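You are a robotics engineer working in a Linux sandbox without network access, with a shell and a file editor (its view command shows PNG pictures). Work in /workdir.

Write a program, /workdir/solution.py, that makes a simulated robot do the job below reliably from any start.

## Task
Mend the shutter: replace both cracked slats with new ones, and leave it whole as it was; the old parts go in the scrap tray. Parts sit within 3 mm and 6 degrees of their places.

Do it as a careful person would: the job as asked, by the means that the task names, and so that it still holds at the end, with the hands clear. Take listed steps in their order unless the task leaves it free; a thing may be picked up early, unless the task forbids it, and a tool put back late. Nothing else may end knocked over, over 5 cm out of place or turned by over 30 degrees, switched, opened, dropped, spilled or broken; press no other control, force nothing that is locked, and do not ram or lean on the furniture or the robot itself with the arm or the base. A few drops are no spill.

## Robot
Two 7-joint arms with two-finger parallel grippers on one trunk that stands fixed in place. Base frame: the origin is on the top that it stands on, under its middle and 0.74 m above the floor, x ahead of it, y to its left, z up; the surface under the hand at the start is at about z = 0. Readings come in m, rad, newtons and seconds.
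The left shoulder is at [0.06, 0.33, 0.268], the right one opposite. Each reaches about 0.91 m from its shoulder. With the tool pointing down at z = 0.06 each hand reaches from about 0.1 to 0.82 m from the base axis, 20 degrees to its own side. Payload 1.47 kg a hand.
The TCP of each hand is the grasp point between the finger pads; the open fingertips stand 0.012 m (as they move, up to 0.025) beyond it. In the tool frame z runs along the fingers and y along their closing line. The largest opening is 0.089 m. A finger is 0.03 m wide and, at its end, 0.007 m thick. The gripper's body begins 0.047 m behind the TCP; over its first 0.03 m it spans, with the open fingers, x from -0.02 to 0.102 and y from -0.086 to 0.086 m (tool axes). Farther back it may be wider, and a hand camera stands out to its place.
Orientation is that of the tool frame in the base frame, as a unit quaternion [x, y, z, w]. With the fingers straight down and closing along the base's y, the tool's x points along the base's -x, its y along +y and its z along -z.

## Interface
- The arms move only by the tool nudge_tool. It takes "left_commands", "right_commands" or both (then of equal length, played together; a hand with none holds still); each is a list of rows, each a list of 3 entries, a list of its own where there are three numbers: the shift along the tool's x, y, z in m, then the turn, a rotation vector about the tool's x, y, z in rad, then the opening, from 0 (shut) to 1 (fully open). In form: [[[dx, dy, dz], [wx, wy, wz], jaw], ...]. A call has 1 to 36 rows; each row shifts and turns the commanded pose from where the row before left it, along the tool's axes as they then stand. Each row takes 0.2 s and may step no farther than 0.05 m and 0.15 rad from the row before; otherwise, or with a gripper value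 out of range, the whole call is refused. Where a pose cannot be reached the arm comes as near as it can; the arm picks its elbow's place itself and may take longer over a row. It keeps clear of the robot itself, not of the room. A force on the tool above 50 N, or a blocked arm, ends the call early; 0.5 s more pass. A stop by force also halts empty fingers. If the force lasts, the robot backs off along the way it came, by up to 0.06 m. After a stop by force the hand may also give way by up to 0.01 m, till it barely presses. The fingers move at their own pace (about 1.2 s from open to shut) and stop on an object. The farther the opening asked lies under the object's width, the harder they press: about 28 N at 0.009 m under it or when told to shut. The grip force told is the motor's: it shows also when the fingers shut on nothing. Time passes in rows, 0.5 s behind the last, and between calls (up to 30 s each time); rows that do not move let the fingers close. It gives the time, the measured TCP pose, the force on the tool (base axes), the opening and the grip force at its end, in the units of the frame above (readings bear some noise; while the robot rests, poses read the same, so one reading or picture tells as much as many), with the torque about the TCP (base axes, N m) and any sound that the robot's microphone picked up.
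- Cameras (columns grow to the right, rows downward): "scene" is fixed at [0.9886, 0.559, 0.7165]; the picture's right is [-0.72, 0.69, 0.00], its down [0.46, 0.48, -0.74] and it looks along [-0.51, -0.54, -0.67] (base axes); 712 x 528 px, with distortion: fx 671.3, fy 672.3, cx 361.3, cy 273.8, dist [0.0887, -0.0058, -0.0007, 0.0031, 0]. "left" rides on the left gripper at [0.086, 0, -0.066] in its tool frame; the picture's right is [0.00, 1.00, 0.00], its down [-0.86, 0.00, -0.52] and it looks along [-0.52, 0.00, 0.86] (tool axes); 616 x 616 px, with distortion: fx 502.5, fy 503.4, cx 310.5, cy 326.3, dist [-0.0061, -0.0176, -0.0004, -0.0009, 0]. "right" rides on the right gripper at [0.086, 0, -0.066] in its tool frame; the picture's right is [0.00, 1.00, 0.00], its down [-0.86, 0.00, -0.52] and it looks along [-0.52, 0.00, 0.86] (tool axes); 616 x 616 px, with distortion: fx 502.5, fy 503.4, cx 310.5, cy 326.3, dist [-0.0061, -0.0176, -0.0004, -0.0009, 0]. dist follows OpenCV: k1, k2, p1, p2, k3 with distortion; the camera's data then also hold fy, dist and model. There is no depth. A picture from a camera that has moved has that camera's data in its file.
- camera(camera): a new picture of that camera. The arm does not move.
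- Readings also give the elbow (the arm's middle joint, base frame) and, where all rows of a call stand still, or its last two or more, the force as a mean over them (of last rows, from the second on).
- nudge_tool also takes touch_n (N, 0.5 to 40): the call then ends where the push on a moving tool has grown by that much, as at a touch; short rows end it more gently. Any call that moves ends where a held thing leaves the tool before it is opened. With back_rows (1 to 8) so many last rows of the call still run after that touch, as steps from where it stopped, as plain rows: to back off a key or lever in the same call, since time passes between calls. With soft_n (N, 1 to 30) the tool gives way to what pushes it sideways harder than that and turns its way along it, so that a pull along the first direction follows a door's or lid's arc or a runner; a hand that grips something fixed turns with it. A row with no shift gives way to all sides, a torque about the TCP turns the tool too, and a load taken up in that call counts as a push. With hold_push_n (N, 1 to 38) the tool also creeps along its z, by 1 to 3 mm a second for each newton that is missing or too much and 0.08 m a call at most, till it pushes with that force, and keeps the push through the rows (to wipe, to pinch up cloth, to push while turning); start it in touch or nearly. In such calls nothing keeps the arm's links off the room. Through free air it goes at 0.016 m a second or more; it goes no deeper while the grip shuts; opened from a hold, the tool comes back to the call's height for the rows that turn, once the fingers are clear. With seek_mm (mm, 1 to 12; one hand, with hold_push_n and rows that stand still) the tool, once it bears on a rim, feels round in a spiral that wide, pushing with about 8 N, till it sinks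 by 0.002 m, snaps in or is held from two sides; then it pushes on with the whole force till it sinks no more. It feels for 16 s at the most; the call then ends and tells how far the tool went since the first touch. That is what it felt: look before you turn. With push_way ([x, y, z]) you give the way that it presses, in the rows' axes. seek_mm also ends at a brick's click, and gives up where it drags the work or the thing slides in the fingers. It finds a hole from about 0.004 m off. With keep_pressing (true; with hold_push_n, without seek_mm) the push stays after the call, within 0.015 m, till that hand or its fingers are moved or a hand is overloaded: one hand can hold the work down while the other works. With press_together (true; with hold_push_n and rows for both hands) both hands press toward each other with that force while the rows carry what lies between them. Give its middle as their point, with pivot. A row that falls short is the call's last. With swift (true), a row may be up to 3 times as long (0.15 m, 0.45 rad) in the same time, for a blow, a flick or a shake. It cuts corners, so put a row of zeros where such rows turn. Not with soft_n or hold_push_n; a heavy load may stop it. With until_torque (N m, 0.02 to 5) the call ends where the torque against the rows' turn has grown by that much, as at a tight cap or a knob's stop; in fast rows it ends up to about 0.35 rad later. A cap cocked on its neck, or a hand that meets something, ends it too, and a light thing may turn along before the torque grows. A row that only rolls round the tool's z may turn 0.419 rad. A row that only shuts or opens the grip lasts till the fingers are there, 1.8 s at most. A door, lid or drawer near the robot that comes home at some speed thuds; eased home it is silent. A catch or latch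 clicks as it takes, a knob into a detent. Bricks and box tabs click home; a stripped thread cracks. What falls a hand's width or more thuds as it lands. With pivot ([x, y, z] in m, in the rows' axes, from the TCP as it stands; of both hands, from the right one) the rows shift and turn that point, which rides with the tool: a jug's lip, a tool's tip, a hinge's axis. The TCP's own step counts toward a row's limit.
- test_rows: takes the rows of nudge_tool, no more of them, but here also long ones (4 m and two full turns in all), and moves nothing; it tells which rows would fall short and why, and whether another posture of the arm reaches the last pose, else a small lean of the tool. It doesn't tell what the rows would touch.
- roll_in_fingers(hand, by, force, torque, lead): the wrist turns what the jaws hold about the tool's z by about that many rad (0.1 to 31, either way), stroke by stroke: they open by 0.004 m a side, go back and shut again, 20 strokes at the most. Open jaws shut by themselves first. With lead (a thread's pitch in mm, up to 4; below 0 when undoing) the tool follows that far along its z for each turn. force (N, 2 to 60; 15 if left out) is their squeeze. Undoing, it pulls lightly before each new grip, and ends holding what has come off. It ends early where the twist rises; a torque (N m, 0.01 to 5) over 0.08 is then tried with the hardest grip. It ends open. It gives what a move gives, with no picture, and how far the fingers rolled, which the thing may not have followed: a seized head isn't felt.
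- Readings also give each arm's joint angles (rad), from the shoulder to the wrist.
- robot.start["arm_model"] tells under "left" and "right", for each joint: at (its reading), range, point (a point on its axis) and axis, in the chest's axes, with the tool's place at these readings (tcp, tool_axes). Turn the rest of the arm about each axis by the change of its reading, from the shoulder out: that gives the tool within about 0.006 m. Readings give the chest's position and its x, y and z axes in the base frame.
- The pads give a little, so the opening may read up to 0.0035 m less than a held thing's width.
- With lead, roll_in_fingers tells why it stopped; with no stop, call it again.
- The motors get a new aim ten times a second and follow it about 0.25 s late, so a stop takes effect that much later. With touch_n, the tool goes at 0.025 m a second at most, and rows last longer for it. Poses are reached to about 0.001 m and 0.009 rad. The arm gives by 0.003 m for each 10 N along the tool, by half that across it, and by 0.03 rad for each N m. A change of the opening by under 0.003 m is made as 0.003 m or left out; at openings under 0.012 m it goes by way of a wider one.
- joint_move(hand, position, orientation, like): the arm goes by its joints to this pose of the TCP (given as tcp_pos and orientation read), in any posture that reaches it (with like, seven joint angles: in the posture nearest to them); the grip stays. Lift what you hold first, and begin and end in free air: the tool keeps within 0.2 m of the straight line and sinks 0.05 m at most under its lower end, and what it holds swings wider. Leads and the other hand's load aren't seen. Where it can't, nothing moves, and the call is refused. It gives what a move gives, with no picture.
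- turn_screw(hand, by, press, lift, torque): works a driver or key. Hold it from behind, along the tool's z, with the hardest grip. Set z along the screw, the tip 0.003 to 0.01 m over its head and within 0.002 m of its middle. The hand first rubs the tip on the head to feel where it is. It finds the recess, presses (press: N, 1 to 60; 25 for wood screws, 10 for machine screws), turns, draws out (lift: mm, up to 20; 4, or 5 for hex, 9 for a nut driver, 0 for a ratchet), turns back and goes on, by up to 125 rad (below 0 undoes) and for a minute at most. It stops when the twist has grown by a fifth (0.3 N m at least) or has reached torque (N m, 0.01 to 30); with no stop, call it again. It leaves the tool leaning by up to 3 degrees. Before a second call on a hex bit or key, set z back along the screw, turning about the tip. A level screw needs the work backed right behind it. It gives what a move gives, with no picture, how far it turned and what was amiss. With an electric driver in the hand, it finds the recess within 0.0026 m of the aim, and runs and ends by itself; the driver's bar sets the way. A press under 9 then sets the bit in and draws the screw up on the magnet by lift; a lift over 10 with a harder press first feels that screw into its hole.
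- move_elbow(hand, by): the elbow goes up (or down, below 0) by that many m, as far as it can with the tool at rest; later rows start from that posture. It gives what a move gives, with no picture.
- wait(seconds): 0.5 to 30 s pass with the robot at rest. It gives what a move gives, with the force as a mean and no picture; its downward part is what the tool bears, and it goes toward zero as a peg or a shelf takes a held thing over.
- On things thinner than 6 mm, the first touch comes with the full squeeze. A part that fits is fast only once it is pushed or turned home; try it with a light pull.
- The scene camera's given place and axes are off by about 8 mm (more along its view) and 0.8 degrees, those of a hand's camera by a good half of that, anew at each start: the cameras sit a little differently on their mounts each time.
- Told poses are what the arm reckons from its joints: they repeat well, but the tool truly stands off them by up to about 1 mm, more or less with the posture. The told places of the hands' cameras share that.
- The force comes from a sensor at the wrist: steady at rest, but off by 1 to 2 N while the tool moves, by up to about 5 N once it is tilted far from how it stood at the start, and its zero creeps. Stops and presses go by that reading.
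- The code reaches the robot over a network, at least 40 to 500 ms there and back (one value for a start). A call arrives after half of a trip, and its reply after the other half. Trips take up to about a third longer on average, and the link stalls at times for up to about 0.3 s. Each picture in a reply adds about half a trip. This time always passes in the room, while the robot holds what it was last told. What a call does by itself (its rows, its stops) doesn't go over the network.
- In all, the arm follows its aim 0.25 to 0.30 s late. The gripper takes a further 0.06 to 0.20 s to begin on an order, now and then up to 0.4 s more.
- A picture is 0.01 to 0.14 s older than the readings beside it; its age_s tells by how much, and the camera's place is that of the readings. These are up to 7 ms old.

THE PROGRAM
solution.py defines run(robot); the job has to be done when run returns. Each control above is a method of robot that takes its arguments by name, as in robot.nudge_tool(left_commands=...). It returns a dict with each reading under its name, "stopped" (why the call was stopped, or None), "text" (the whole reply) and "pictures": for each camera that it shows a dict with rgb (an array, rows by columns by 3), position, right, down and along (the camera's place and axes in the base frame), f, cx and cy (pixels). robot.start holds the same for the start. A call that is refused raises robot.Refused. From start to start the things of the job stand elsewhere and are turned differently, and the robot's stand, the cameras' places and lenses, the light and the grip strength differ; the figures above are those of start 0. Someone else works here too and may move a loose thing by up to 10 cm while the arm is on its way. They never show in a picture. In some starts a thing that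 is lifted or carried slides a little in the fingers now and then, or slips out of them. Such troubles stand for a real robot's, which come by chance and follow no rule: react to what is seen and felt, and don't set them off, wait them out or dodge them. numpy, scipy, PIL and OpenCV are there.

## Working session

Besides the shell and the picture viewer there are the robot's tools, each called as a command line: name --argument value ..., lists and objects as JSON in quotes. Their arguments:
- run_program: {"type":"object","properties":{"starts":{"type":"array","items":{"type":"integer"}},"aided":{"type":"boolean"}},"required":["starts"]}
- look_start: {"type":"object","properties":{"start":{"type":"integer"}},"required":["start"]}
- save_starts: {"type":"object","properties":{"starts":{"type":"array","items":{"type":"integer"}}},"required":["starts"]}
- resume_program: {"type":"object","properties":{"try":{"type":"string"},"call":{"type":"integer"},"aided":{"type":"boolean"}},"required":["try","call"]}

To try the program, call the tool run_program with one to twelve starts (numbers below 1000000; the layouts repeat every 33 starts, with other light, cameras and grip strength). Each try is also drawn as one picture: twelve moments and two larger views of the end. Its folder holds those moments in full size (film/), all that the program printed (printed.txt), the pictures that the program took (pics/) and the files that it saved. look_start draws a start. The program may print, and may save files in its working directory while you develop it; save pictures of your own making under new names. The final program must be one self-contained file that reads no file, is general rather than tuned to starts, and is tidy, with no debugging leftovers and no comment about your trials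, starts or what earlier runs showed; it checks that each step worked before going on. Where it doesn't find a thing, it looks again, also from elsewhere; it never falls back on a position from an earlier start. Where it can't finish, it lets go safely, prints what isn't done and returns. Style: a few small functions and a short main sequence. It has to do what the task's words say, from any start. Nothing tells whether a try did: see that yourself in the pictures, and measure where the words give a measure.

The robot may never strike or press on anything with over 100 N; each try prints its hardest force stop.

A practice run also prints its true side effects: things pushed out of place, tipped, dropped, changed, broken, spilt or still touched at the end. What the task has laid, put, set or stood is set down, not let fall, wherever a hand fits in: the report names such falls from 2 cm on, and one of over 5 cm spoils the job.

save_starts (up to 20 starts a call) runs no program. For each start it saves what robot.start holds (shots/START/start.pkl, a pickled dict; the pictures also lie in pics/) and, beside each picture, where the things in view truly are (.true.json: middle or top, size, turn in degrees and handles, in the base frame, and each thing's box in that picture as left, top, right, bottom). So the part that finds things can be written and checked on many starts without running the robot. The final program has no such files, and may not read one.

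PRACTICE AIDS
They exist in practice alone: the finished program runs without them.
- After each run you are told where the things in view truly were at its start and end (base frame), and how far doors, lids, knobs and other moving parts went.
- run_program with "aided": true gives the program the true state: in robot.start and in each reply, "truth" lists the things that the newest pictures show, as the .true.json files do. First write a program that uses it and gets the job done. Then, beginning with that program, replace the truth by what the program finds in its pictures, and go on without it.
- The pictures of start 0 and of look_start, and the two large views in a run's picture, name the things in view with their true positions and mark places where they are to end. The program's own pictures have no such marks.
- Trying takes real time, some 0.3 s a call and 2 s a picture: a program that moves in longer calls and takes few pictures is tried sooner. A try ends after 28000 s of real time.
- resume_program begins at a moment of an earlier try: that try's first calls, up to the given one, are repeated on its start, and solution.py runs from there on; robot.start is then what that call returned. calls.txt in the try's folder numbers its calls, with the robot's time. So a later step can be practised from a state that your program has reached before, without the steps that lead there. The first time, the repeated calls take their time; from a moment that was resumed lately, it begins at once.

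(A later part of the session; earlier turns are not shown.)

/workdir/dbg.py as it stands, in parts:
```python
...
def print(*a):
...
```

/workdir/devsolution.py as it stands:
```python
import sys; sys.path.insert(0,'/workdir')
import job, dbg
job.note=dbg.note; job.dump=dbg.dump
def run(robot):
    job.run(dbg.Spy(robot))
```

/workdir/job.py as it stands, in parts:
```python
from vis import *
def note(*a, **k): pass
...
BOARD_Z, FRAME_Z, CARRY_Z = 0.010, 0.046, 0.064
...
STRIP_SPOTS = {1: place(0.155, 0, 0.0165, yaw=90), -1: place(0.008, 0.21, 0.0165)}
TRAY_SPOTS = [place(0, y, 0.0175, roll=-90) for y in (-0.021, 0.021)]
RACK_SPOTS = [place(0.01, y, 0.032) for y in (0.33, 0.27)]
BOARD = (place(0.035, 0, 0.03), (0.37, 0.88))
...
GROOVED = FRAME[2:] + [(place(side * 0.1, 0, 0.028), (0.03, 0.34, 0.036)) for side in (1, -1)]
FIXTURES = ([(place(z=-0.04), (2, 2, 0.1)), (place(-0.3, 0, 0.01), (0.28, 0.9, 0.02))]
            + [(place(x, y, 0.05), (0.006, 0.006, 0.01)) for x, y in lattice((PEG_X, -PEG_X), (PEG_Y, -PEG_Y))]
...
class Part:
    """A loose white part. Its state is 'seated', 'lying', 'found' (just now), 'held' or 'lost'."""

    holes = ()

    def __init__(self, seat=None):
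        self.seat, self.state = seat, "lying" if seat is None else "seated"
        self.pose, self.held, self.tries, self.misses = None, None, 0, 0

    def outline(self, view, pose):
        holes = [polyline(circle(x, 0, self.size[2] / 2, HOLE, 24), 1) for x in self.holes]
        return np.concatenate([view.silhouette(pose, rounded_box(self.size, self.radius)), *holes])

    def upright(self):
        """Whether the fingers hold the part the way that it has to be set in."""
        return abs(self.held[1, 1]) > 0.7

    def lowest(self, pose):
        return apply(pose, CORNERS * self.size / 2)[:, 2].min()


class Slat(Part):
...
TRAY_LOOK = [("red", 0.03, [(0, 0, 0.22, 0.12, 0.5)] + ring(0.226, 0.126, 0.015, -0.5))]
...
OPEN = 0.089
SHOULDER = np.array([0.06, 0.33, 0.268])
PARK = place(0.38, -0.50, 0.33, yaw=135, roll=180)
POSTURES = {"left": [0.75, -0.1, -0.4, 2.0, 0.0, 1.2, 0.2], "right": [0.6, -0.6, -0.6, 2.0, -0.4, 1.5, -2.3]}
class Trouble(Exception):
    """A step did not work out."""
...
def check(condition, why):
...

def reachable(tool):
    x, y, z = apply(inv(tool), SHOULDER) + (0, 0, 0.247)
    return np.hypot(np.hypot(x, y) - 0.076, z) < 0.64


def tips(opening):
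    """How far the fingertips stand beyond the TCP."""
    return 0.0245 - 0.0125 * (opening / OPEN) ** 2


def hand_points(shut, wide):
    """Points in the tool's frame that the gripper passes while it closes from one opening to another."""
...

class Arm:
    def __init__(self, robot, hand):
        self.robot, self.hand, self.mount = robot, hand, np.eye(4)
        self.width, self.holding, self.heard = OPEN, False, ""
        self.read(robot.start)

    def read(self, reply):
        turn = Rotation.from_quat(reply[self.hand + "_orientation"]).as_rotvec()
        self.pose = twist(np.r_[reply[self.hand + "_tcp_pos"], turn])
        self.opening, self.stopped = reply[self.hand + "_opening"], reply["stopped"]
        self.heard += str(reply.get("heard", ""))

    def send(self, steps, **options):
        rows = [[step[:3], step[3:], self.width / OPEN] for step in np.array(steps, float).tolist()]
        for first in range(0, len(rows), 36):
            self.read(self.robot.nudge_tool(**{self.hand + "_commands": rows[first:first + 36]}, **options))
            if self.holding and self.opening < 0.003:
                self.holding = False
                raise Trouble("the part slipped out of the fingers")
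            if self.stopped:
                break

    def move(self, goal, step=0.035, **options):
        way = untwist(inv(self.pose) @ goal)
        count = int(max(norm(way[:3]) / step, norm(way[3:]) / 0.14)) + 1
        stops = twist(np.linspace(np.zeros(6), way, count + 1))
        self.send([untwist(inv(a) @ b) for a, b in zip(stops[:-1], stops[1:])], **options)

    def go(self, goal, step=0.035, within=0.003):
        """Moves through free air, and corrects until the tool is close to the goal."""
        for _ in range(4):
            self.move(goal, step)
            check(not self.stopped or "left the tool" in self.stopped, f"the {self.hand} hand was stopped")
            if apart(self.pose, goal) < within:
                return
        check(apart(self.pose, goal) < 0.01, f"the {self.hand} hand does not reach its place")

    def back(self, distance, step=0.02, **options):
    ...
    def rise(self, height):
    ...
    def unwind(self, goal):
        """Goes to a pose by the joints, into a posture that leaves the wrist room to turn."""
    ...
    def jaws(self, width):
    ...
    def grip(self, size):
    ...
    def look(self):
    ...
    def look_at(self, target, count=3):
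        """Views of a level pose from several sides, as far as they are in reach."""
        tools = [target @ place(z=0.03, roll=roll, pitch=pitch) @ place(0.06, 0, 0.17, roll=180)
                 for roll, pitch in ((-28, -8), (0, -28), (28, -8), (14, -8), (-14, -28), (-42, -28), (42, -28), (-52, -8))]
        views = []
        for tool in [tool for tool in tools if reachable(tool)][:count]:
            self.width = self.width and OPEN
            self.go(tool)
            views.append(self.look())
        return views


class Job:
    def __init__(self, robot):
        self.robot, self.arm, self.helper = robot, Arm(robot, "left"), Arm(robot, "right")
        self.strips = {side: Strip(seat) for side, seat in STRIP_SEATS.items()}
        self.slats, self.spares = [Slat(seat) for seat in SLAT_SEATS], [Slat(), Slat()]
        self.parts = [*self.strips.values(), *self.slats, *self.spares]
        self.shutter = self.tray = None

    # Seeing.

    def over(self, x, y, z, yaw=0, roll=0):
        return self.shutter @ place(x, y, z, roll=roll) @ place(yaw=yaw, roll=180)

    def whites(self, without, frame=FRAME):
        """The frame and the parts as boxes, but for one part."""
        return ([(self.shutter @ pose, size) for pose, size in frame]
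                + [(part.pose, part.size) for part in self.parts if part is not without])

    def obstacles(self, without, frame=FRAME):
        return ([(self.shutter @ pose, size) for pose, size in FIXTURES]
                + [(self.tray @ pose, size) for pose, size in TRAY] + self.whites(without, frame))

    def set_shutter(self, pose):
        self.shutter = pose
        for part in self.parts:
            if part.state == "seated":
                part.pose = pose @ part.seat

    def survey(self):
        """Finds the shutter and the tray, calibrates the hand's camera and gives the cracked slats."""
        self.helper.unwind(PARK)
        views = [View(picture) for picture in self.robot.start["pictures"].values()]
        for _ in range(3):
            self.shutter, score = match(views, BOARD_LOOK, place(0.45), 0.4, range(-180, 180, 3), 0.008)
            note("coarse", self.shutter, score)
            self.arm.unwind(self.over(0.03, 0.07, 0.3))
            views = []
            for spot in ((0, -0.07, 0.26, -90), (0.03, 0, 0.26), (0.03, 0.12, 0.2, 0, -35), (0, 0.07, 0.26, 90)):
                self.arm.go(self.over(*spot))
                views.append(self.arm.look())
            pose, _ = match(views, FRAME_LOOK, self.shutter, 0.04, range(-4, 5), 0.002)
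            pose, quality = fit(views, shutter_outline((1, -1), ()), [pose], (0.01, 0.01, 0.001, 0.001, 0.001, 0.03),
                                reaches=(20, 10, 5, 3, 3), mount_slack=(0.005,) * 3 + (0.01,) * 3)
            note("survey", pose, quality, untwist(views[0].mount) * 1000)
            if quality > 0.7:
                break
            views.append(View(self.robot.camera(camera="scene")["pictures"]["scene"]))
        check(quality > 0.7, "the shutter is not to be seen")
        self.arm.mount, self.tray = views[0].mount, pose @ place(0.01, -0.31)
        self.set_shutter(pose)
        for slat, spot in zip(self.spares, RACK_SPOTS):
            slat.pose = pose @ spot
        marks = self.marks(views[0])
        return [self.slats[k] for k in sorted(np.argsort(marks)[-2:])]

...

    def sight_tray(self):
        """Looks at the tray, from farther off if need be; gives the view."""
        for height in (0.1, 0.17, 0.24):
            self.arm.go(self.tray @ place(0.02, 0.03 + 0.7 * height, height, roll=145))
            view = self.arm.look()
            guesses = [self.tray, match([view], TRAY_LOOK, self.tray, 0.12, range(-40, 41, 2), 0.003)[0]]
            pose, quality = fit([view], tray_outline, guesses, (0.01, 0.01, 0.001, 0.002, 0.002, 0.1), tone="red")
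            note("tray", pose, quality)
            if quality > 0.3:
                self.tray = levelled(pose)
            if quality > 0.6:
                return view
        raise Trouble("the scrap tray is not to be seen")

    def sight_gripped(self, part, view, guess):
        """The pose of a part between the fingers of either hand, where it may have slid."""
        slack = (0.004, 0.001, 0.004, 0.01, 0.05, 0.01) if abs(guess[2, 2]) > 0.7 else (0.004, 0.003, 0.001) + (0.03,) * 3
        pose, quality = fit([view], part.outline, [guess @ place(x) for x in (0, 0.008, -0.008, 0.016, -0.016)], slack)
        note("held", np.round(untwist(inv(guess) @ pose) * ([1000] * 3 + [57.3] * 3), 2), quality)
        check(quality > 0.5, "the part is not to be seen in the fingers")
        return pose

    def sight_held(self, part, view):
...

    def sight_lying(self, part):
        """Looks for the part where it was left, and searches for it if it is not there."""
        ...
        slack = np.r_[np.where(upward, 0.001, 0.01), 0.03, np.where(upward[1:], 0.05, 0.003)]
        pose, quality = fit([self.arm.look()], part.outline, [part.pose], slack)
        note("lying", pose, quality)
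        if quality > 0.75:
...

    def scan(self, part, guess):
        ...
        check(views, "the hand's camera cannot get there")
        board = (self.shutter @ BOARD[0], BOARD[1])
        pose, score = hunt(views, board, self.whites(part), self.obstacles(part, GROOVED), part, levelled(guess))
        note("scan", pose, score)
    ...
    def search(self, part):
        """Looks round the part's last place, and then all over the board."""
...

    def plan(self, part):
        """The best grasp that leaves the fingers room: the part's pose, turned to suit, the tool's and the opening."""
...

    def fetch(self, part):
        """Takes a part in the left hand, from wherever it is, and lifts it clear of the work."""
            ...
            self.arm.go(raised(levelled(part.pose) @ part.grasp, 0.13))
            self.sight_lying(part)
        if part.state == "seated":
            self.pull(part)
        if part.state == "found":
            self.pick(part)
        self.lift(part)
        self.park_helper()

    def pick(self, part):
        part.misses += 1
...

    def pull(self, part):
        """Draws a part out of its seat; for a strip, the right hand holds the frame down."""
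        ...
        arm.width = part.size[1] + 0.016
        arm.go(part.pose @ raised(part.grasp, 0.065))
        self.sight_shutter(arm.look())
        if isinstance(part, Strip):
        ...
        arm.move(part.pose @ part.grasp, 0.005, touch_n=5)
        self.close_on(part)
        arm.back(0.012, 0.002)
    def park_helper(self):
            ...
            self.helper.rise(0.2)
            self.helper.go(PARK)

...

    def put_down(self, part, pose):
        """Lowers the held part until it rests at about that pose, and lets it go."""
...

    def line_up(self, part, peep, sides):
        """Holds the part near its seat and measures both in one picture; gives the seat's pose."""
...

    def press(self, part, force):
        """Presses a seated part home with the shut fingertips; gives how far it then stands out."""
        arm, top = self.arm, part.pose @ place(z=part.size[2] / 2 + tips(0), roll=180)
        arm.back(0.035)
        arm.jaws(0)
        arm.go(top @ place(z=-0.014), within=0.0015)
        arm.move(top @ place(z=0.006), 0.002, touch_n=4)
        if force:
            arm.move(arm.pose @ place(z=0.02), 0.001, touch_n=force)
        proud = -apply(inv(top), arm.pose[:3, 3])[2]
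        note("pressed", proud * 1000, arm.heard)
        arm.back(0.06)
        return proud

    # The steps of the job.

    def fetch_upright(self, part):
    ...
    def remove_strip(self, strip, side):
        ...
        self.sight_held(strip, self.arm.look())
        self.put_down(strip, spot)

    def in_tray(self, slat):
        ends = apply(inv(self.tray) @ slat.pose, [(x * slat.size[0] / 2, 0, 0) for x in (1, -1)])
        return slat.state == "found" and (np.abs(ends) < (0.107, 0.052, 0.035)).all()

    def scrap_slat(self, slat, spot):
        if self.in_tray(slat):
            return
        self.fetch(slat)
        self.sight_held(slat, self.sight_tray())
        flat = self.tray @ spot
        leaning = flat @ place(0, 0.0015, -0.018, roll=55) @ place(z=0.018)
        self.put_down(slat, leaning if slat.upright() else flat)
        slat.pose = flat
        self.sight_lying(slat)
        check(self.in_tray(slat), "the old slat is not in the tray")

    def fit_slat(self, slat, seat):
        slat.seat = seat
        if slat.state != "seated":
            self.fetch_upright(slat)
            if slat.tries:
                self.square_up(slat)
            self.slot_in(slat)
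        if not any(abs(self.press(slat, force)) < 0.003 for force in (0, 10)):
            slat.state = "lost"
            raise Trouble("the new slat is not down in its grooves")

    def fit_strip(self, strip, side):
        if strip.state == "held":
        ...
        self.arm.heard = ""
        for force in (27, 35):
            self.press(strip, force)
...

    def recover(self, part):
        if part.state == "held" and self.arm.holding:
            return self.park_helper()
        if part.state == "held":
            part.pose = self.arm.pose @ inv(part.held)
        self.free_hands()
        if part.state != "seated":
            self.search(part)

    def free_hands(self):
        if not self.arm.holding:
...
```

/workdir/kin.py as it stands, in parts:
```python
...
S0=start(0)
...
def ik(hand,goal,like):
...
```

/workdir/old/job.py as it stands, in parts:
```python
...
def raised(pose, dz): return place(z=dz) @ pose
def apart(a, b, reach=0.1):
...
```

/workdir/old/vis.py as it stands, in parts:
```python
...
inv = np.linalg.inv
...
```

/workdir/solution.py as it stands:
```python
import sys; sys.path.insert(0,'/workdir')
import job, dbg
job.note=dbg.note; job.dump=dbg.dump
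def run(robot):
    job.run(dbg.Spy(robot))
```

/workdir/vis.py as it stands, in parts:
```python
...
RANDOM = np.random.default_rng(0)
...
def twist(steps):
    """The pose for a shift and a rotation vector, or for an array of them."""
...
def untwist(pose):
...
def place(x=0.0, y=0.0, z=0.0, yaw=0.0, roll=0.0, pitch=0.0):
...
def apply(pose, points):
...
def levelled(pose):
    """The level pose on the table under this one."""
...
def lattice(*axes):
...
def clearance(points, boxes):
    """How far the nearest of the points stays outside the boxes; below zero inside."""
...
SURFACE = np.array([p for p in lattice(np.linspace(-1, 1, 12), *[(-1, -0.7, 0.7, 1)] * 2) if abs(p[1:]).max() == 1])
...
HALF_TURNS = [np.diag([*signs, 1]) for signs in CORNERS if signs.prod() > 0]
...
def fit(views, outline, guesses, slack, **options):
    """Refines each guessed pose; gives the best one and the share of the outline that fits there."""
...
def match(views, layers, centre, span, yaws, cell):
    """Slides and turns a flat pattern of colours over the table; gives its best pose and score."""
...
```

```bash
cd /workdir && python - <<'EOF'
from kin import *
from job import *
print(S0['arm_model']['right']['range'], S0['arm_model']['right']['axis'][0])
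q,e=ik('right',PARK,np.array(POSTURES['right'])); print('park',q,e)
for name,xy in (('yaw0 tray',(0.49,-0.28)),('yaw0 frame',(0.49,-0.0)),('-45 tray',(0.24,-0.17)),('-45 gap',(0.31,-0.1)),('15 tray',(0.17,-0.17))):
    out=[]
    for yaw in (-45,0,45,90,135,180,225):
        g=place(*xy,0.04,yaw=yaw,roll=180); az=-np.arctan2(xy[1]+0.33,xy[0]-0.06)
        qq,e=ik('right',g,np.array([az,0.3,0,1.6,0,1.2,np.clip(-np.radians(yaw)+0.3,-3,3)])); out.append((yaw,round(qq[0],2),round(qq[6],2),round(e)))
    print(name,out)
print(open('runs/017_start22/joints.txt').readlines()[10:16])
print(open('runs/017_start2/joints.txt').readlines()[10:16])
EOF
```

```text
[[-3.05433, 3.05433], [-2.02458, 2.05949], [-3.05433, 3.05433], [-0.05236, 3.15905], [-3.05433, 3.05433], [-1.65806, 3.10669], [-3.05433, 3.05433]] [0.0, 0.0, 1.0]
park [ 0.565 -0.622 -0.773  2.115 -0.42   1.507 -2.434] 8.145196350733635e-05
yaw0 tray [(-45, np.float64(-0.02), np.float64(0.94), 0), (0, np.float64(-0.02), np.float64(0.16), 0), (45, np.float64(-0.02), np.float64(-0.63), 0), (90, np.float64(-0.02), np.float64(-1.41), 0), (135, np.float64(-0.02), np.float64(-2.2), 0), (180, np.float64(-0.02), np.float64(-2.98), 0), (225, np.float64(-1.2), np.float64(-3.05), 0)]
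yaw0 frame [(-45, np.float64(0.3), np.float64(1.64), 0), (0, np.float64(0.3), np.float64(0.85), 0), (45, np.float64(0.3), np.float64(0.07), 0), (90, np.float64(0.3), np.float64(-0.72), 0), (135, np.float64(0.3), np.float64(-1.5), 0), (180, np.float64(0.3), np.float64(-2.29), 0), (225, np.float64(0.2), np.float64(-3.01), 0)]
-45 tray [(-45, np.float64(0.31), np.float64(1.21), 0), (0, np.float64(0.31), np.float64(0.43), 0), (45, np.float64(0.31), np.float64(-0.36), 0), (90, np.float64(0.31), np.float64(-1.14), 0), (135, np.float64(0.31), np.float64(-1.93), 0), (180, np.float64(0.31), np.float64(-2.72), 0), (225, np.float64(0.93), np.float64(-3.05), 0)]
-45 gap [(-45, np.float64(0.0), np.float64(1.49), 0), (0, np.float64(0.0), np.float64(0.71), 0), (45, np.float64(0.0), np.float64(-0.08), 0), (90, np.float64(0.0), np.float64(-0.87), 0), (135, np.float64(0.0), np.float64(-1.65), 0), (180, np.float64(0.0), np.float64(-2.44), 0), (225, np.float64(-0.93), np.float64(-2.76), 0)]
15 tray [(-45, np.float64(0.48), np.float64(1.25), 0), (0, np.float64(0.48), np.float64(0.46), 0), (45, np.float64(0.48), np.float64(-0.32), 0), (90, np.float64(0.48), np.float64(-1.11), 0), (135, np.float64(0.48), np.float64(-1.89), 0), (180, np.float64(0.48), np.float64(-2.68), 0), (225, np.float64(0.87), np.float64(-3.05), 11)]
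["(16, 'remove_strip>fetch_upright>fetch>pull>back', [0.602, 0.452, -0.035, 1.702, 0.016, 0.984, 1.346], [0.853, 0.07, -0.093, 2.475, 0.01, 0.595, -1.607])\n", "(17, 'remove_strip>fetch_upright>fetch>pull>go', [0.597, 0.501, -0.035, 1.738, 0.019, 0.902, 1.34], [0.853, 0.07, -0.093, 2.475, 0.01, 0.595, -1.607])\n", "(18, 'remove_strip>fetch_upright>fetch>pull', [0.597, 0.546, -0.033, 1.763, 0.021, 0.833, 1.34], [0.853, 0.07, -0.093, 2.475, 0.01, 0.595, -1.607])\n", "(19, 'remove_strip>fetch_upright>fetch>pull>close_on>grip>jaws', [0.597, 0.546, -0.033, 1.761, 0.021, 0.834, 1.34], [0.853, 0.072, -0.093, 2.475, 0.01, 0.595, -1.607])\n", "(20, 'remove_strip>fetch_upright>fetch>pull>back', [0.599, 0.531, -0.033, 1.754, 0.019, 0.855, 1.344], [0.853, 0.072, -0.093, 2.475, 0.01, 0.595, -1.607])\n", "(21, 'remove_strip>fetch_upright>fetch>lift>back', [0.6, 0.515, -0.035, 1.745, 0.019, 0.88, 1.344], [0.853, 0.072, -0.093, 2.475, 0.01, 0.595, -1.607])\n"]
["(16, 'remove_strip>fetch_upright>fetch>pull>back', [0.588, 0.463, -0.11, 1.684, 0.059, 0.997, 2.037], [1.007, 0.284, -0.588, 2.241, 0.257, 0.679, -2.908])\n", "(17, 'remove_strip>fetch_upright>fetch>pull>go', [0.59, 0.51, -0.106, 1.712, 0.066, 0.92, 2.035], [1.007, 0.284, -0.588, 2.241, 0.257, 0.679, -2.908])\n", "(18, 'remove_strip>fetch_upright>fetch>pull>go', [0.592, 0.518, -0.106, 1.709, 0.061, 0.925, 2.032], [1.007, 0.284, -0.588, 2.241, 0.257, 0.679, -2.908])\n", "(19, 'remove_strip>fetch_upright>fetch>pull>go', [0.588, 0.511, -0.106, 1.717, 0.066, 0.915, 2.035], [1.007, 0.284, -0.586, 2.241, 0.257, 0.679, -2.908])\n", "(20, 'remove_strip>fetch_upright>fetch>pull', [0.59, 0.564, -0.105, 1.731, 0.07, 0.859, 2.033], [1.007, 0.284, -0.586, 2.241, 0.257, 0.679, -2.908])\n", "(21, 'remove_strip>fetch_upright>fetch>pull>close_on>grip>jaws',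 [0.59, 0.565, -0.105, 1.726, 0.068, 0.859, 2.032], [1.007, 0.284, -0.586, 2.241, 0.257, 0.679, -2.909])\n"]
```

```bash
cd /workdir && python - <<'EOF'
s=open('job.py').read()
def rep(a,b,new):
    global s
    i=s.index(a); j=s.index(b,i); s=s[:i]+new+s[j:]
def sub(a,b):
    global s
    assert a in s, a
    s=s.replace(a,b)

sub("TRAY_SPOTS = [place(0, y, 0.0175, roll=-90) for y in (-0.021, 0.021)]","TRAY_SPOTS = [place(-0.008, y, 0.0175, roll=-90) for y in (-0.015, 0.027)]")
sub("FIXTURES = ([(place(z=-0.04), (2, 2, 0.1)), (place(-0.3, 0, 0.01), (0.28, 0.9, 0.02))]",
    "FIXTURES = ([(place(z=-0.05), (2, 2, 0.1)), (place(0.02, 0, -0.04), (0.32, 0.84, 0.1)),\n             (place(-0.31, 0, 0.01), (0.28, 0.9, 0.02))]")
sub('''Its state is 'seated', 'lying', 'found' (just now), 'held' or 'lost'."""''','''Its state is 'seated', 'lying', 'found' (just now), 'held', 'lost' or 'scrapped'."""''')
sub("self.pose, self.held, self.tries, self.misses = None, None, 0, 0","self.pose, self.arm, self.held, self.tries, self.misses = None, None, None, 0, 0")
sub("SHOULDER = np.array([0.06, 0.33, 0.268])",'SHOULDERS = {"left": (0.06, 0.33, 0.268), "right": (0.06, -0.33, 0.268)}\nUPPER_ARM, FOREARM = 0.297, 0.351')
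rep("def reachable(tool):","def tips(","")

rep("class Arm:","    def send(",'''class Arm:
    def __init__(self, robot, hand):
        self.robot, self.hand, self.shoulder, self.mount = robot, hand, SHOULDERS[hand], np.eye(4)
        self.width, self.holding, self.heard = OPEN, False, ""
        self.read(robot.start)

    def read(self, reply):
        turn = Rotation.from_quat(reply[self.hand + "_orientation"]).as_rotvec()
        self.pose = twist(np.r_[reply[self.hand + "_tcp_pos"], turn])
        self.opening, self.elbow = reply[self.hand + "_opening"], reply[self.hand + "_elbow"]
        self.stopped = reply["stopped"]
        self.heard += str(reply.get("heard", ""))

    def slope(self, tool):
        """How steeply the upper arm can rise with the tool at a pose, in degrees. A low one sweeps the table."""
        toward = apply(inv(tool), self.shoulder)[:2]
        wrist = apply(tool, np.r_[0.076 * toward / norm(toward), -0.247]) - self.shoulder
        bend = (UPPER_ARM ** 2 + wrist @ wrist - FOREARM ** 2) / (2 * UPPER_ARM * norm(wrist))
        return np.degrees(np.arcsin(wrist[2] / norm(wrist)) + np.arccos(bend)) if abs(bend) < 1 else 0

    def raise_elbow(self):
        droop = self.shoulder[2] + UPPER_ARM * np.sin(np.radians(self.slope(self.pose))) - self.elbow[2]
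        if droop > 0.012:
            note("droop", droop)
            with contextlib.suppress(self.robot.Refused):
                self.read(self.robot.move_elbow(hand=self.hand, by=float(droop)))

''')
sub("""        for _ in range(4):
            self.move(goal, step)""","""        if self.slope(goal) < 50:
            self.raise_elbow()
        for _ in range(4):
            self.move(goal, step)""")
sub("for tool in [tool for tool in tools if reachable(tool)][:count]:","for tool in [tool for tool in tools if self.slope(tool) > 35][:count]:")

# handling moves into Arm
i=s.index("    def plan(self, part):"); j=s.index("    def fetch(self, part):"); s=s[:i]+s[j:]
i=s.index("    def pick(self, part):"); j=s.index("    def pull(self, part):"); s=s[:i]+s[j:]
i=s.index("    def put_down(self"); j=s.index("    def line_up("); s=s[:i]+s[j:]
sub("""        return views


class Job:""",'''        return views

    def grasps(self, part, heading):
        """Ways to take a part, each with its cost, the part's pose turned to suit, the tool's pose and the openings."""
        for half_turn, quarter, lean in itertools.product(HALF_TURNS, (0, 1), (0, 8, -8, 16, -16, 24, -24)):
            pose, across, deep = part.pose @ half_turn, part.size[1 + quarter], part.size[2 - quarter]
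            axes = pose @ place(roll=90 * quarter + lean)
            if pose[:3, 0] @ heading < 0 or axes[2, 2] < 0.65:
                continue
            dip = min(0.35 * deep, 0.0205 - deep / 2) + (across > 3 * deep) * across / 2 * abs(lean) / 57
            for shift, shy, gap in lattice((0, -0.01, -0.03, 0.015, 0.03), (0, 0.15, 0.3), (0.016, 0.01, 0.006)):
                tool = axes @ place(part.grasp[0, 3] + shift, 0, tips(across) - dip + shy * deep, roll=180)
                cost = 4 * quarter + abs(lean) / 8 + 40 * abs(shift) + shy * (3 if deep > 0.01 else 30) - 100 * gap
                yield cost + 0.4 * max(32 - self.slope(tool), 0), pose, tool, across, across + gap + deep * abs(lean) / 57

    def plan(self, part, boxes, heading):
        """The best grasp that leaves the fingers room, if there is one."""
        best, lowest = None, 12
        for cost, pose, tool, across, width in sorted(self.grasps(part, heading), key=lambda grasp: grasp[0]):
            if cost < lowest:
                room = clearance(apply(raised(tool, 0.002), hand_points(across, width)), boxes)
                cost += 1000 * max(0.0015 - room, 0)
                if room > -0.0005 and cost < lowest:
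                    best, lowest = (pose, tool, width), cost
        note("plan", self.hand, lowest, *(best and (np.round(untwist(inv(part.grasp) @ inv(best[0]) @ best[1]) * ([1000] * 3 + [57.3] * 3), 1), best[2]) or ()))
        return best

    def drag(self, part, boxes, heading):
        """Draws a part that the fingers cannot get round into the open, with the shut fingertips."""
        level = levelled(part.pose)
        level = level if level[:3, 0] @ heading > 0 else level @ place(yaw=180)
        body = apply(part.pose, SURFACE * part.size / 2)
        tool, width = level @ place(z=max(body[:, 2].min() + 0.004, part.pose[2, 3]) + tips(0), roll=180), max(part.size[1:])
        moving = np.vstack([body[body[:, 2] >= part.pose[2, 3]], apply(tool, hand_points(0, 0.004))]) + (0, 0, 0.002)
        around = apply(tool @ place(part.grasp[0, 3]), hand_points(width, width + 0.016))

        def cost(shift):
            way = level[:3, :3] @ shift
            cramped = np.mean(clearance((around + way)[:, None], boxes) < 0)
            blocked = np.mean(clearance((moving + way * np.linspace(0.25, 1, 4)[:, None, None])[..., None, :], boxes) < 0)
            strain = max(32 - self.slope(place(*way) @ tool), 0)
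            return cramped + 20 * blocked + 0.6 * norm(shift) + 0.005 * strain + RANDOM.normal(0, 0.002)

        shifts = lattice(np.linspace(-0.06, 0.06, 5), np.linspace(-0.04, 0.04, 21), [0])
        shift = min((shift for shift in shifts if norm(shift) > 0.005), key=cost)
        note("drag", shift)
        self.width = 0
        self.go(raised(tool, 0.08))
        self.go(raised(tool, 0.03))
        self.move(raised(tool, -0.01), 0.004, touch_n=3)
        self.move(self.pose @ place(shift[0], -shift[1]), 0.002, hold_push_n=4)
        self.rise(0.15)

    def pick(self, part, boxes, heading):
        part.misses += 1
        grasp = self.plan(part, boxes, heading) if part.misses % 4 else None
        if grasp is None:
            self.drag(part, boxes, heading)
            raise Trouble("the fingers have no room round the part")
        part.pose, tool, self.width = grasp
        self.go(tool @ place(z=-0.08))
        self.go(tool @ place(z=-0.025), within=0.0015)
        self.move(tool, 0.004, touch_n=4)
        check(apart(self.pose, tool) < 0.006, "the fingers met something")
        if self.stopped:
            self.back(0.0015)
        self.close_on(part, 1 if abs(tool[:3, 1] @ part.pose[:3, 1]) > 0.7 else 2)
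        part.misses = 0

    def close_on(self, part, axis=1):
        """Grips the part across one of its axes, which the fingers turn and centre between them."""
        part.state = "lost"
        self.grip(part.size[axis])
        x, _, z = apply(inv(self.pose), part.pose[:3, 3])
        part.held, part.arm, part.state = place(roll=90 * (axis - 1)) @ place(-x, 0, z, roll=180), self, "held"

    def lift(self, part):
        low = part.lowest(self.pose @ inv(part.held))
        self.back(max(CARRY_Z - low, 0.002) / -self.pose[2, 2], 0.005, touch_n=6)
        if self.stopped:
            part.pose, part.state = self.pose @ inv(part.held), "lost"
            raise Trouble("the part is caught")

    def put_down(self, part, pose):
        """Lowers the held part until it rests at about that pose, and lets it go."""
        self.go(raised(pose @ part.held, 0.035))
        self.move(raised(pose @ part.held, -0.008), 0.004, touch_n=3)
        self.jaws(self.opening + (0.011 if part.upright() else 0.005))
        part.pose, part.state = pose, "lying"
        self.back(0.035)
        self.rise(0.15)


class Job:''')
sub("""            self.pick(part)
        self.lift(part)""","""            self.arm.pick(part, self.obstacles(part), self.heading())
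        self.arm.lift(part)""")
sub("""    def whites(self""","""    def heading(self):
        \"\"\"The side to which the tools' x points, so that the wrists have room to turn.\"\"\"
        return self.shutter[:3, :2].sum(1)

    def whites(self""")
s=s.replace("self.close_on(part)","arm.close_on(part)").replace("self.put_down(strip, spot)","self.arm.put_down(strip, spot)")
sub("""        arm.go(part.pose @ raised(part.grasp, 0.065))
        self.sight_shutter""","""        arm.go(part.pose @ raised(type(part).grasp, 0.065))
        self.sight_shutter""")
sub("""            self.helper.go(PARK)""","""            self.helper.unwind(PARK)""")
sub("""        return [self.slats[k] for k in sorted(np.argsort(marks)[-2:])]""","""        cracked = [self.slats[k] for k in sorted(np.argsort(marks)[-2:])]
        for slat in cracked:
            slat.grasp = place(-0.055) @ Slat.grasp
        return cracked""")

rep("    def sight_tray(self):","    def sight_gripped(",'''    def find_tray(self, views):
        """Updates the place of the tray and of what lies in it; gives the share of its outline that fits."""
        guesses = [self.tray, match(views, TRAY_LOOK, self.tray, 0.12, range(-40, 41, 2), 0.003)[0]]
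        pose, quality = fit(views, tray_outline, guesses, (0.01, 0.01, 0.001, 0.002, 0.002, 0.1), tone="red")
        note("tray", pose, quality)
        if quality > 0.35:
            for part in self.parts:
                if part.state == "scrapped":
                    part.pose = levelled(pose) @ inv(self.tray) @ part.pose
            self.tray = levelled(pose)
        return quality

    def sight_tray(self):
        """Looks at the tray, from farther off if need be; gives the view."""
        for height in (0.1, 0.17, 0.24):
            self.arm.go(self.tray @ place(-0.01, 0.03 + 0.7 * height, height, roll=145))
            view = self.arm.look()
            if self.find_tray([view]) > 0.5:
                return view
        raise Trouble("the scrap tray is not to be seen")

''')
sub("def sight_lying(self, part):","def sight_lying(self, part, view):")
sub("fit([self.arm.look()], part.outline, [part.pose], slack)","fit([view], part.outline, [part.pose], slack)")
sub("""            self.sight_lying(part)
        if part.state == "seated":""","""            self.sight_lying(part, self.arm.look())
        if part.state == "seated":""")
sub("""        board = (self.shutter @ BOARD[0], BOARD[1])
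""","""        if y < -0.14:
            self.find_tray(views)
        board = (self.shutter @ BOARD[0], BOARD[1])
""")
rep("    def press(self, part, force):","    # The steps",'''    def press(self, part, force):
        """Presses a seated part home with the shut fingertips; gives how far it then stands out."""
        arm, top = self.arm, levelled(self.shutter) @ part.seat @ place(z=part.size[2] / 2 + tips(0), roll=180)
        arm.back(0.035)
        arm.jaws(0)
        arm.go(top @ place(z=-0.014), within=0.0015)
        arm.move(top @ place(z=0.006), 0.002, touch_n=4)
        proud = -apply(inv(top), arm.pose[:3, 3])[2]
        if force:
            arm.send(np.zeros((10, 6)), hold_push_n=force)
        note("pressed", proud * 1000, arm.heard)
        arm.back(0.04)
        return proud

''')
rep("    def in_tray(self, slat):","    def fit_slat(",'''    def in_tray(self, slat):
        ends = apply(inv(self.tray) @ slat.pose, [(x * slat.size[0] / 2, 0, 0) for x in (1, -1)])
        return slat.state == "found" and (np.abs(ends) < (0.107, 0.052, 0.035)).all()

    def lay_in_tray(self, slat, spot):
        flat = self.tray @ spot
        leaning = flat @ place(0, 0.0015, -0.018, roll=55) @ place(z=0.018)
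        slat.arm.put_down(slat, leaning if slat.upright() else flat)
        slat.pose = flat

    def scrap_slat(self, slat, spot):
        """The left hand lays an old slat in the tray; the right one does so if it has fallen on that side."""
        if not self.in_tray(slat):
            if slat.state == "found" and apply(inv(self.shutter), slat.pose[:3, 3])[1] < -0.04:
                self.arm.go(self.over(0.03, 0.2, 0.25))
                self.helper.go(self.over(0.03, -0.3, 0.2, 45))
                self.helper.pick(slat, self.obstacles(slat), self.heading())
                self.helper.lift(slat)
            else:
                self.fetch_upright(slat)
                self.sight_held(slat, self.sight_tray())
            self.lay_in_tray(slat, spot)
            self.park_helper()
            self.sight_lying(slat, self.sight_tray())
            check(self.in_tray(slat), "the old slat is not in the tray")
        slat.state = "scrapped"

''')
sub("if not any(abs(self.press(slat, force)) < 0.003 for force in (0, 10)):","if not any(-0.005 < self.press(slat, force) < 0.002 for force in (0, 10, 0)):")
sub("for force in (27, 35):","for force in (22, 26, 30, 34, 38):")
rep("    def recover(self, part):","    def free_hands(",'''    def recover(self, part):
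        if part.state == "held" and self.arm.holding:
            return self.park_helper()
        if part.state == "held":
            part.pose = part.arm.pose @ inv(part.held)
        self.free_hands()
        if part.state != "seated":
            self.search(part)

''')
s=s.replace("from vis import *","import contextlib\nfrom vis import *")
open('job.py','w').write(s)
EOF
python -c "import job"; cp devsolution.py solution.py; grep -n "reachable\|SHOULDER\b" job.py
```

```text
(no output)
```

run_program --starts '[2,27]' --aided true

```text
start 2: the program ran to its end; ended at 290 s after 181 calls; force stops 0; side effects: none; picture: runs/018_start2/film.png
truly, at the start (base frame, m): shutter slat middle [0.485, -0.09, 0.03], turned 90.0 degrees; shutter slat middle [0.485, -0.05, 0.03], turned 90.0 degrees; shutter slat middle [0.495, 0.28, 0.032], turned -174.0 degrees; shutter slat middle [0.495, 0.34, 0.032], turned -174.0 degrees; shutter slat middle [0.485, 0.07, 0.03], turned 90.0 degrees; shutter slat middle [0.485, 0.11, 0.03], turned 90.0 degrees; cover strip middle [0.574, 0.01, 0.053], turned 90.0 degrees; cover strip middle [0.396, 0.01, 0.053], turned 90.0 degrees; cracked slat middle [0.485, -0.01, 0.03], turned 90.0 degrees; cracked slat middle [0.485, 0.03, 0.03], turned 90.0 degrees; scrap tray top [0.495, -0.3, 0.014], turned 90.0 degrees; shutter frame middle [0.483, 0.01, 0.033], turned 90.0 degrees; scrap tray middle [0.495, -0.3, 0.023], turned 90.0 degrees; shutter work board middle [0.505, 0.01, 0.014], turned 90.0 degrees; shutter leaflet middle [0.188, 0.057, 0.133], turned 89.0 degrees
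truly, at the end (base frame, m): shutter slat middle [0.486, -0.09, 0.029], turned 90.0 degrees; shutter slat middle [0.486, -0.05, 0.029], turned 90.0 degrees; shutter slat middle [0.485, 0.03, 0.029], turned 90.0 degrees; shutter slat middle [0.487, -0.01, 0.029], turned 90.0 degrees; shutter slat middle [0.486, 0.07, 0.029], turned 90.0 degrees; shutter slat middle [0.486, 0.11, 0.029], turned 90.0 degrees; cover strip middle [0.575, 0.01, 0.053], turned 90.0 degrees; cover strip middle [0.397, 0.01, 0.053], turned 90.0 degrees; cracked slat middle [0.494, -0.323, 0.018], turned 90.0 degrees; cracked slat middle [0.493, -0.279, 0.018], turned 90.0 degrees; scrap tray top [0.496, -0.301, 0.014], turned 90.0 degrees; shutter frame middle [0.484, 0.01, 0.033], turned 90.0 degrees; shutter work board middle [0.505, 0.01, 0.014], turned 90.0 degrees; scrap tray middle [0.496, -0.301, 0.023], turned 90.0 degrees; shutter leaflet middle [0.188, 0.057, 0.133], turned 89.0 degrees

start 27: the program ran to its end; ended at 289 s after 195 calls; force stops 0; side effects: none; picture: runs/018_start27/film.png
truly, at the start (base frame, m): shutter slat middle [0.385, -0.018, 0.03], turned 45.0 degrees; shutter slat middle [0.414, 0.011, 0.03], turned 45.0 degrees; shutter slat middle [0.654, 0.237, 0.032], turned 141.0 degrees; shutter slat middle [0.697, 0.279, 0.032], turned 141.0 degrees; shutter slat middle [0.499, 0.096, 0.03], turned 45.0 degrees; shutter slat middle [0.527, 0.124, 0.03], turned 45.0 degrees; cover strip middle [0.519, -0.01, 0.053], turned 45.0 degrees; cover strip middle [0.393, 0.116, 0.053], turned 45.0 degrees; cracked slat middle [0.442, 0.039, 0.03], turned 45.0 degrees; cracked slat middle [0.47, 0.067, 0.03], turned 45.0 degrees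; scrap tray top [0.244, -0.173, 0.014], turned 45.0 degrees; shutter leaflet middle [0.292, 0.313, 0.133], turned 41.0 degrees; shutter frame middle [0.454, 0.055, 0.033], turned 45.0 degrees; shutter work board middle [0.47, 0.039, 0.014], turned 45.0 degrees; scrap tray middle [0.244, -0.173, 0.023], turned 45.0 degrees
truly, at the end (base frame, m): shutter slat middle [0.387, -0.018, 0.029], turned 45.0 degrees; shutter slat middle [0.415, 0.01, 0.029], turned 45.0 degrees; shutter slat middle [0.471, 0.067, 0.029], turned 45.0 degrees; shutter slat middle [0.443, 0.039, 0.029], turned 45.0 degrees; shutter slat middle [0.5, 0.095, 0.029], turned 45.0 degrees; shutter slat middle [0.528, 0.124, 0.029], turned 45.0 degrees; cover strip middle [0.52, -0.01, 0.053], turned 45.0 degrees; cover strip middle [0.395, 0.116, 0.053], turned 45.0 degrees; cracked slat middle [0.227, -0.188, 0.018], turned 45.0 degrees; cracked slat middle [0.255, -0.15, 0.018], turned 44.0 degrees; scrap tray top [0.245, -0.175, 0.014], turned 45.0 degrees; shutter frame middle [0.456, 0.055, 0.033], turned 45.0 degrees; shutter work board middle [0.471, 0.039, 0.014], turned 45.0 degrees; scrap tray middle [0.245, -0.175, 0.023], turned 45.0 degrees; shutter leaflet middle [0.298, 0.308, 0.133], turned 43.0 degrees
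```

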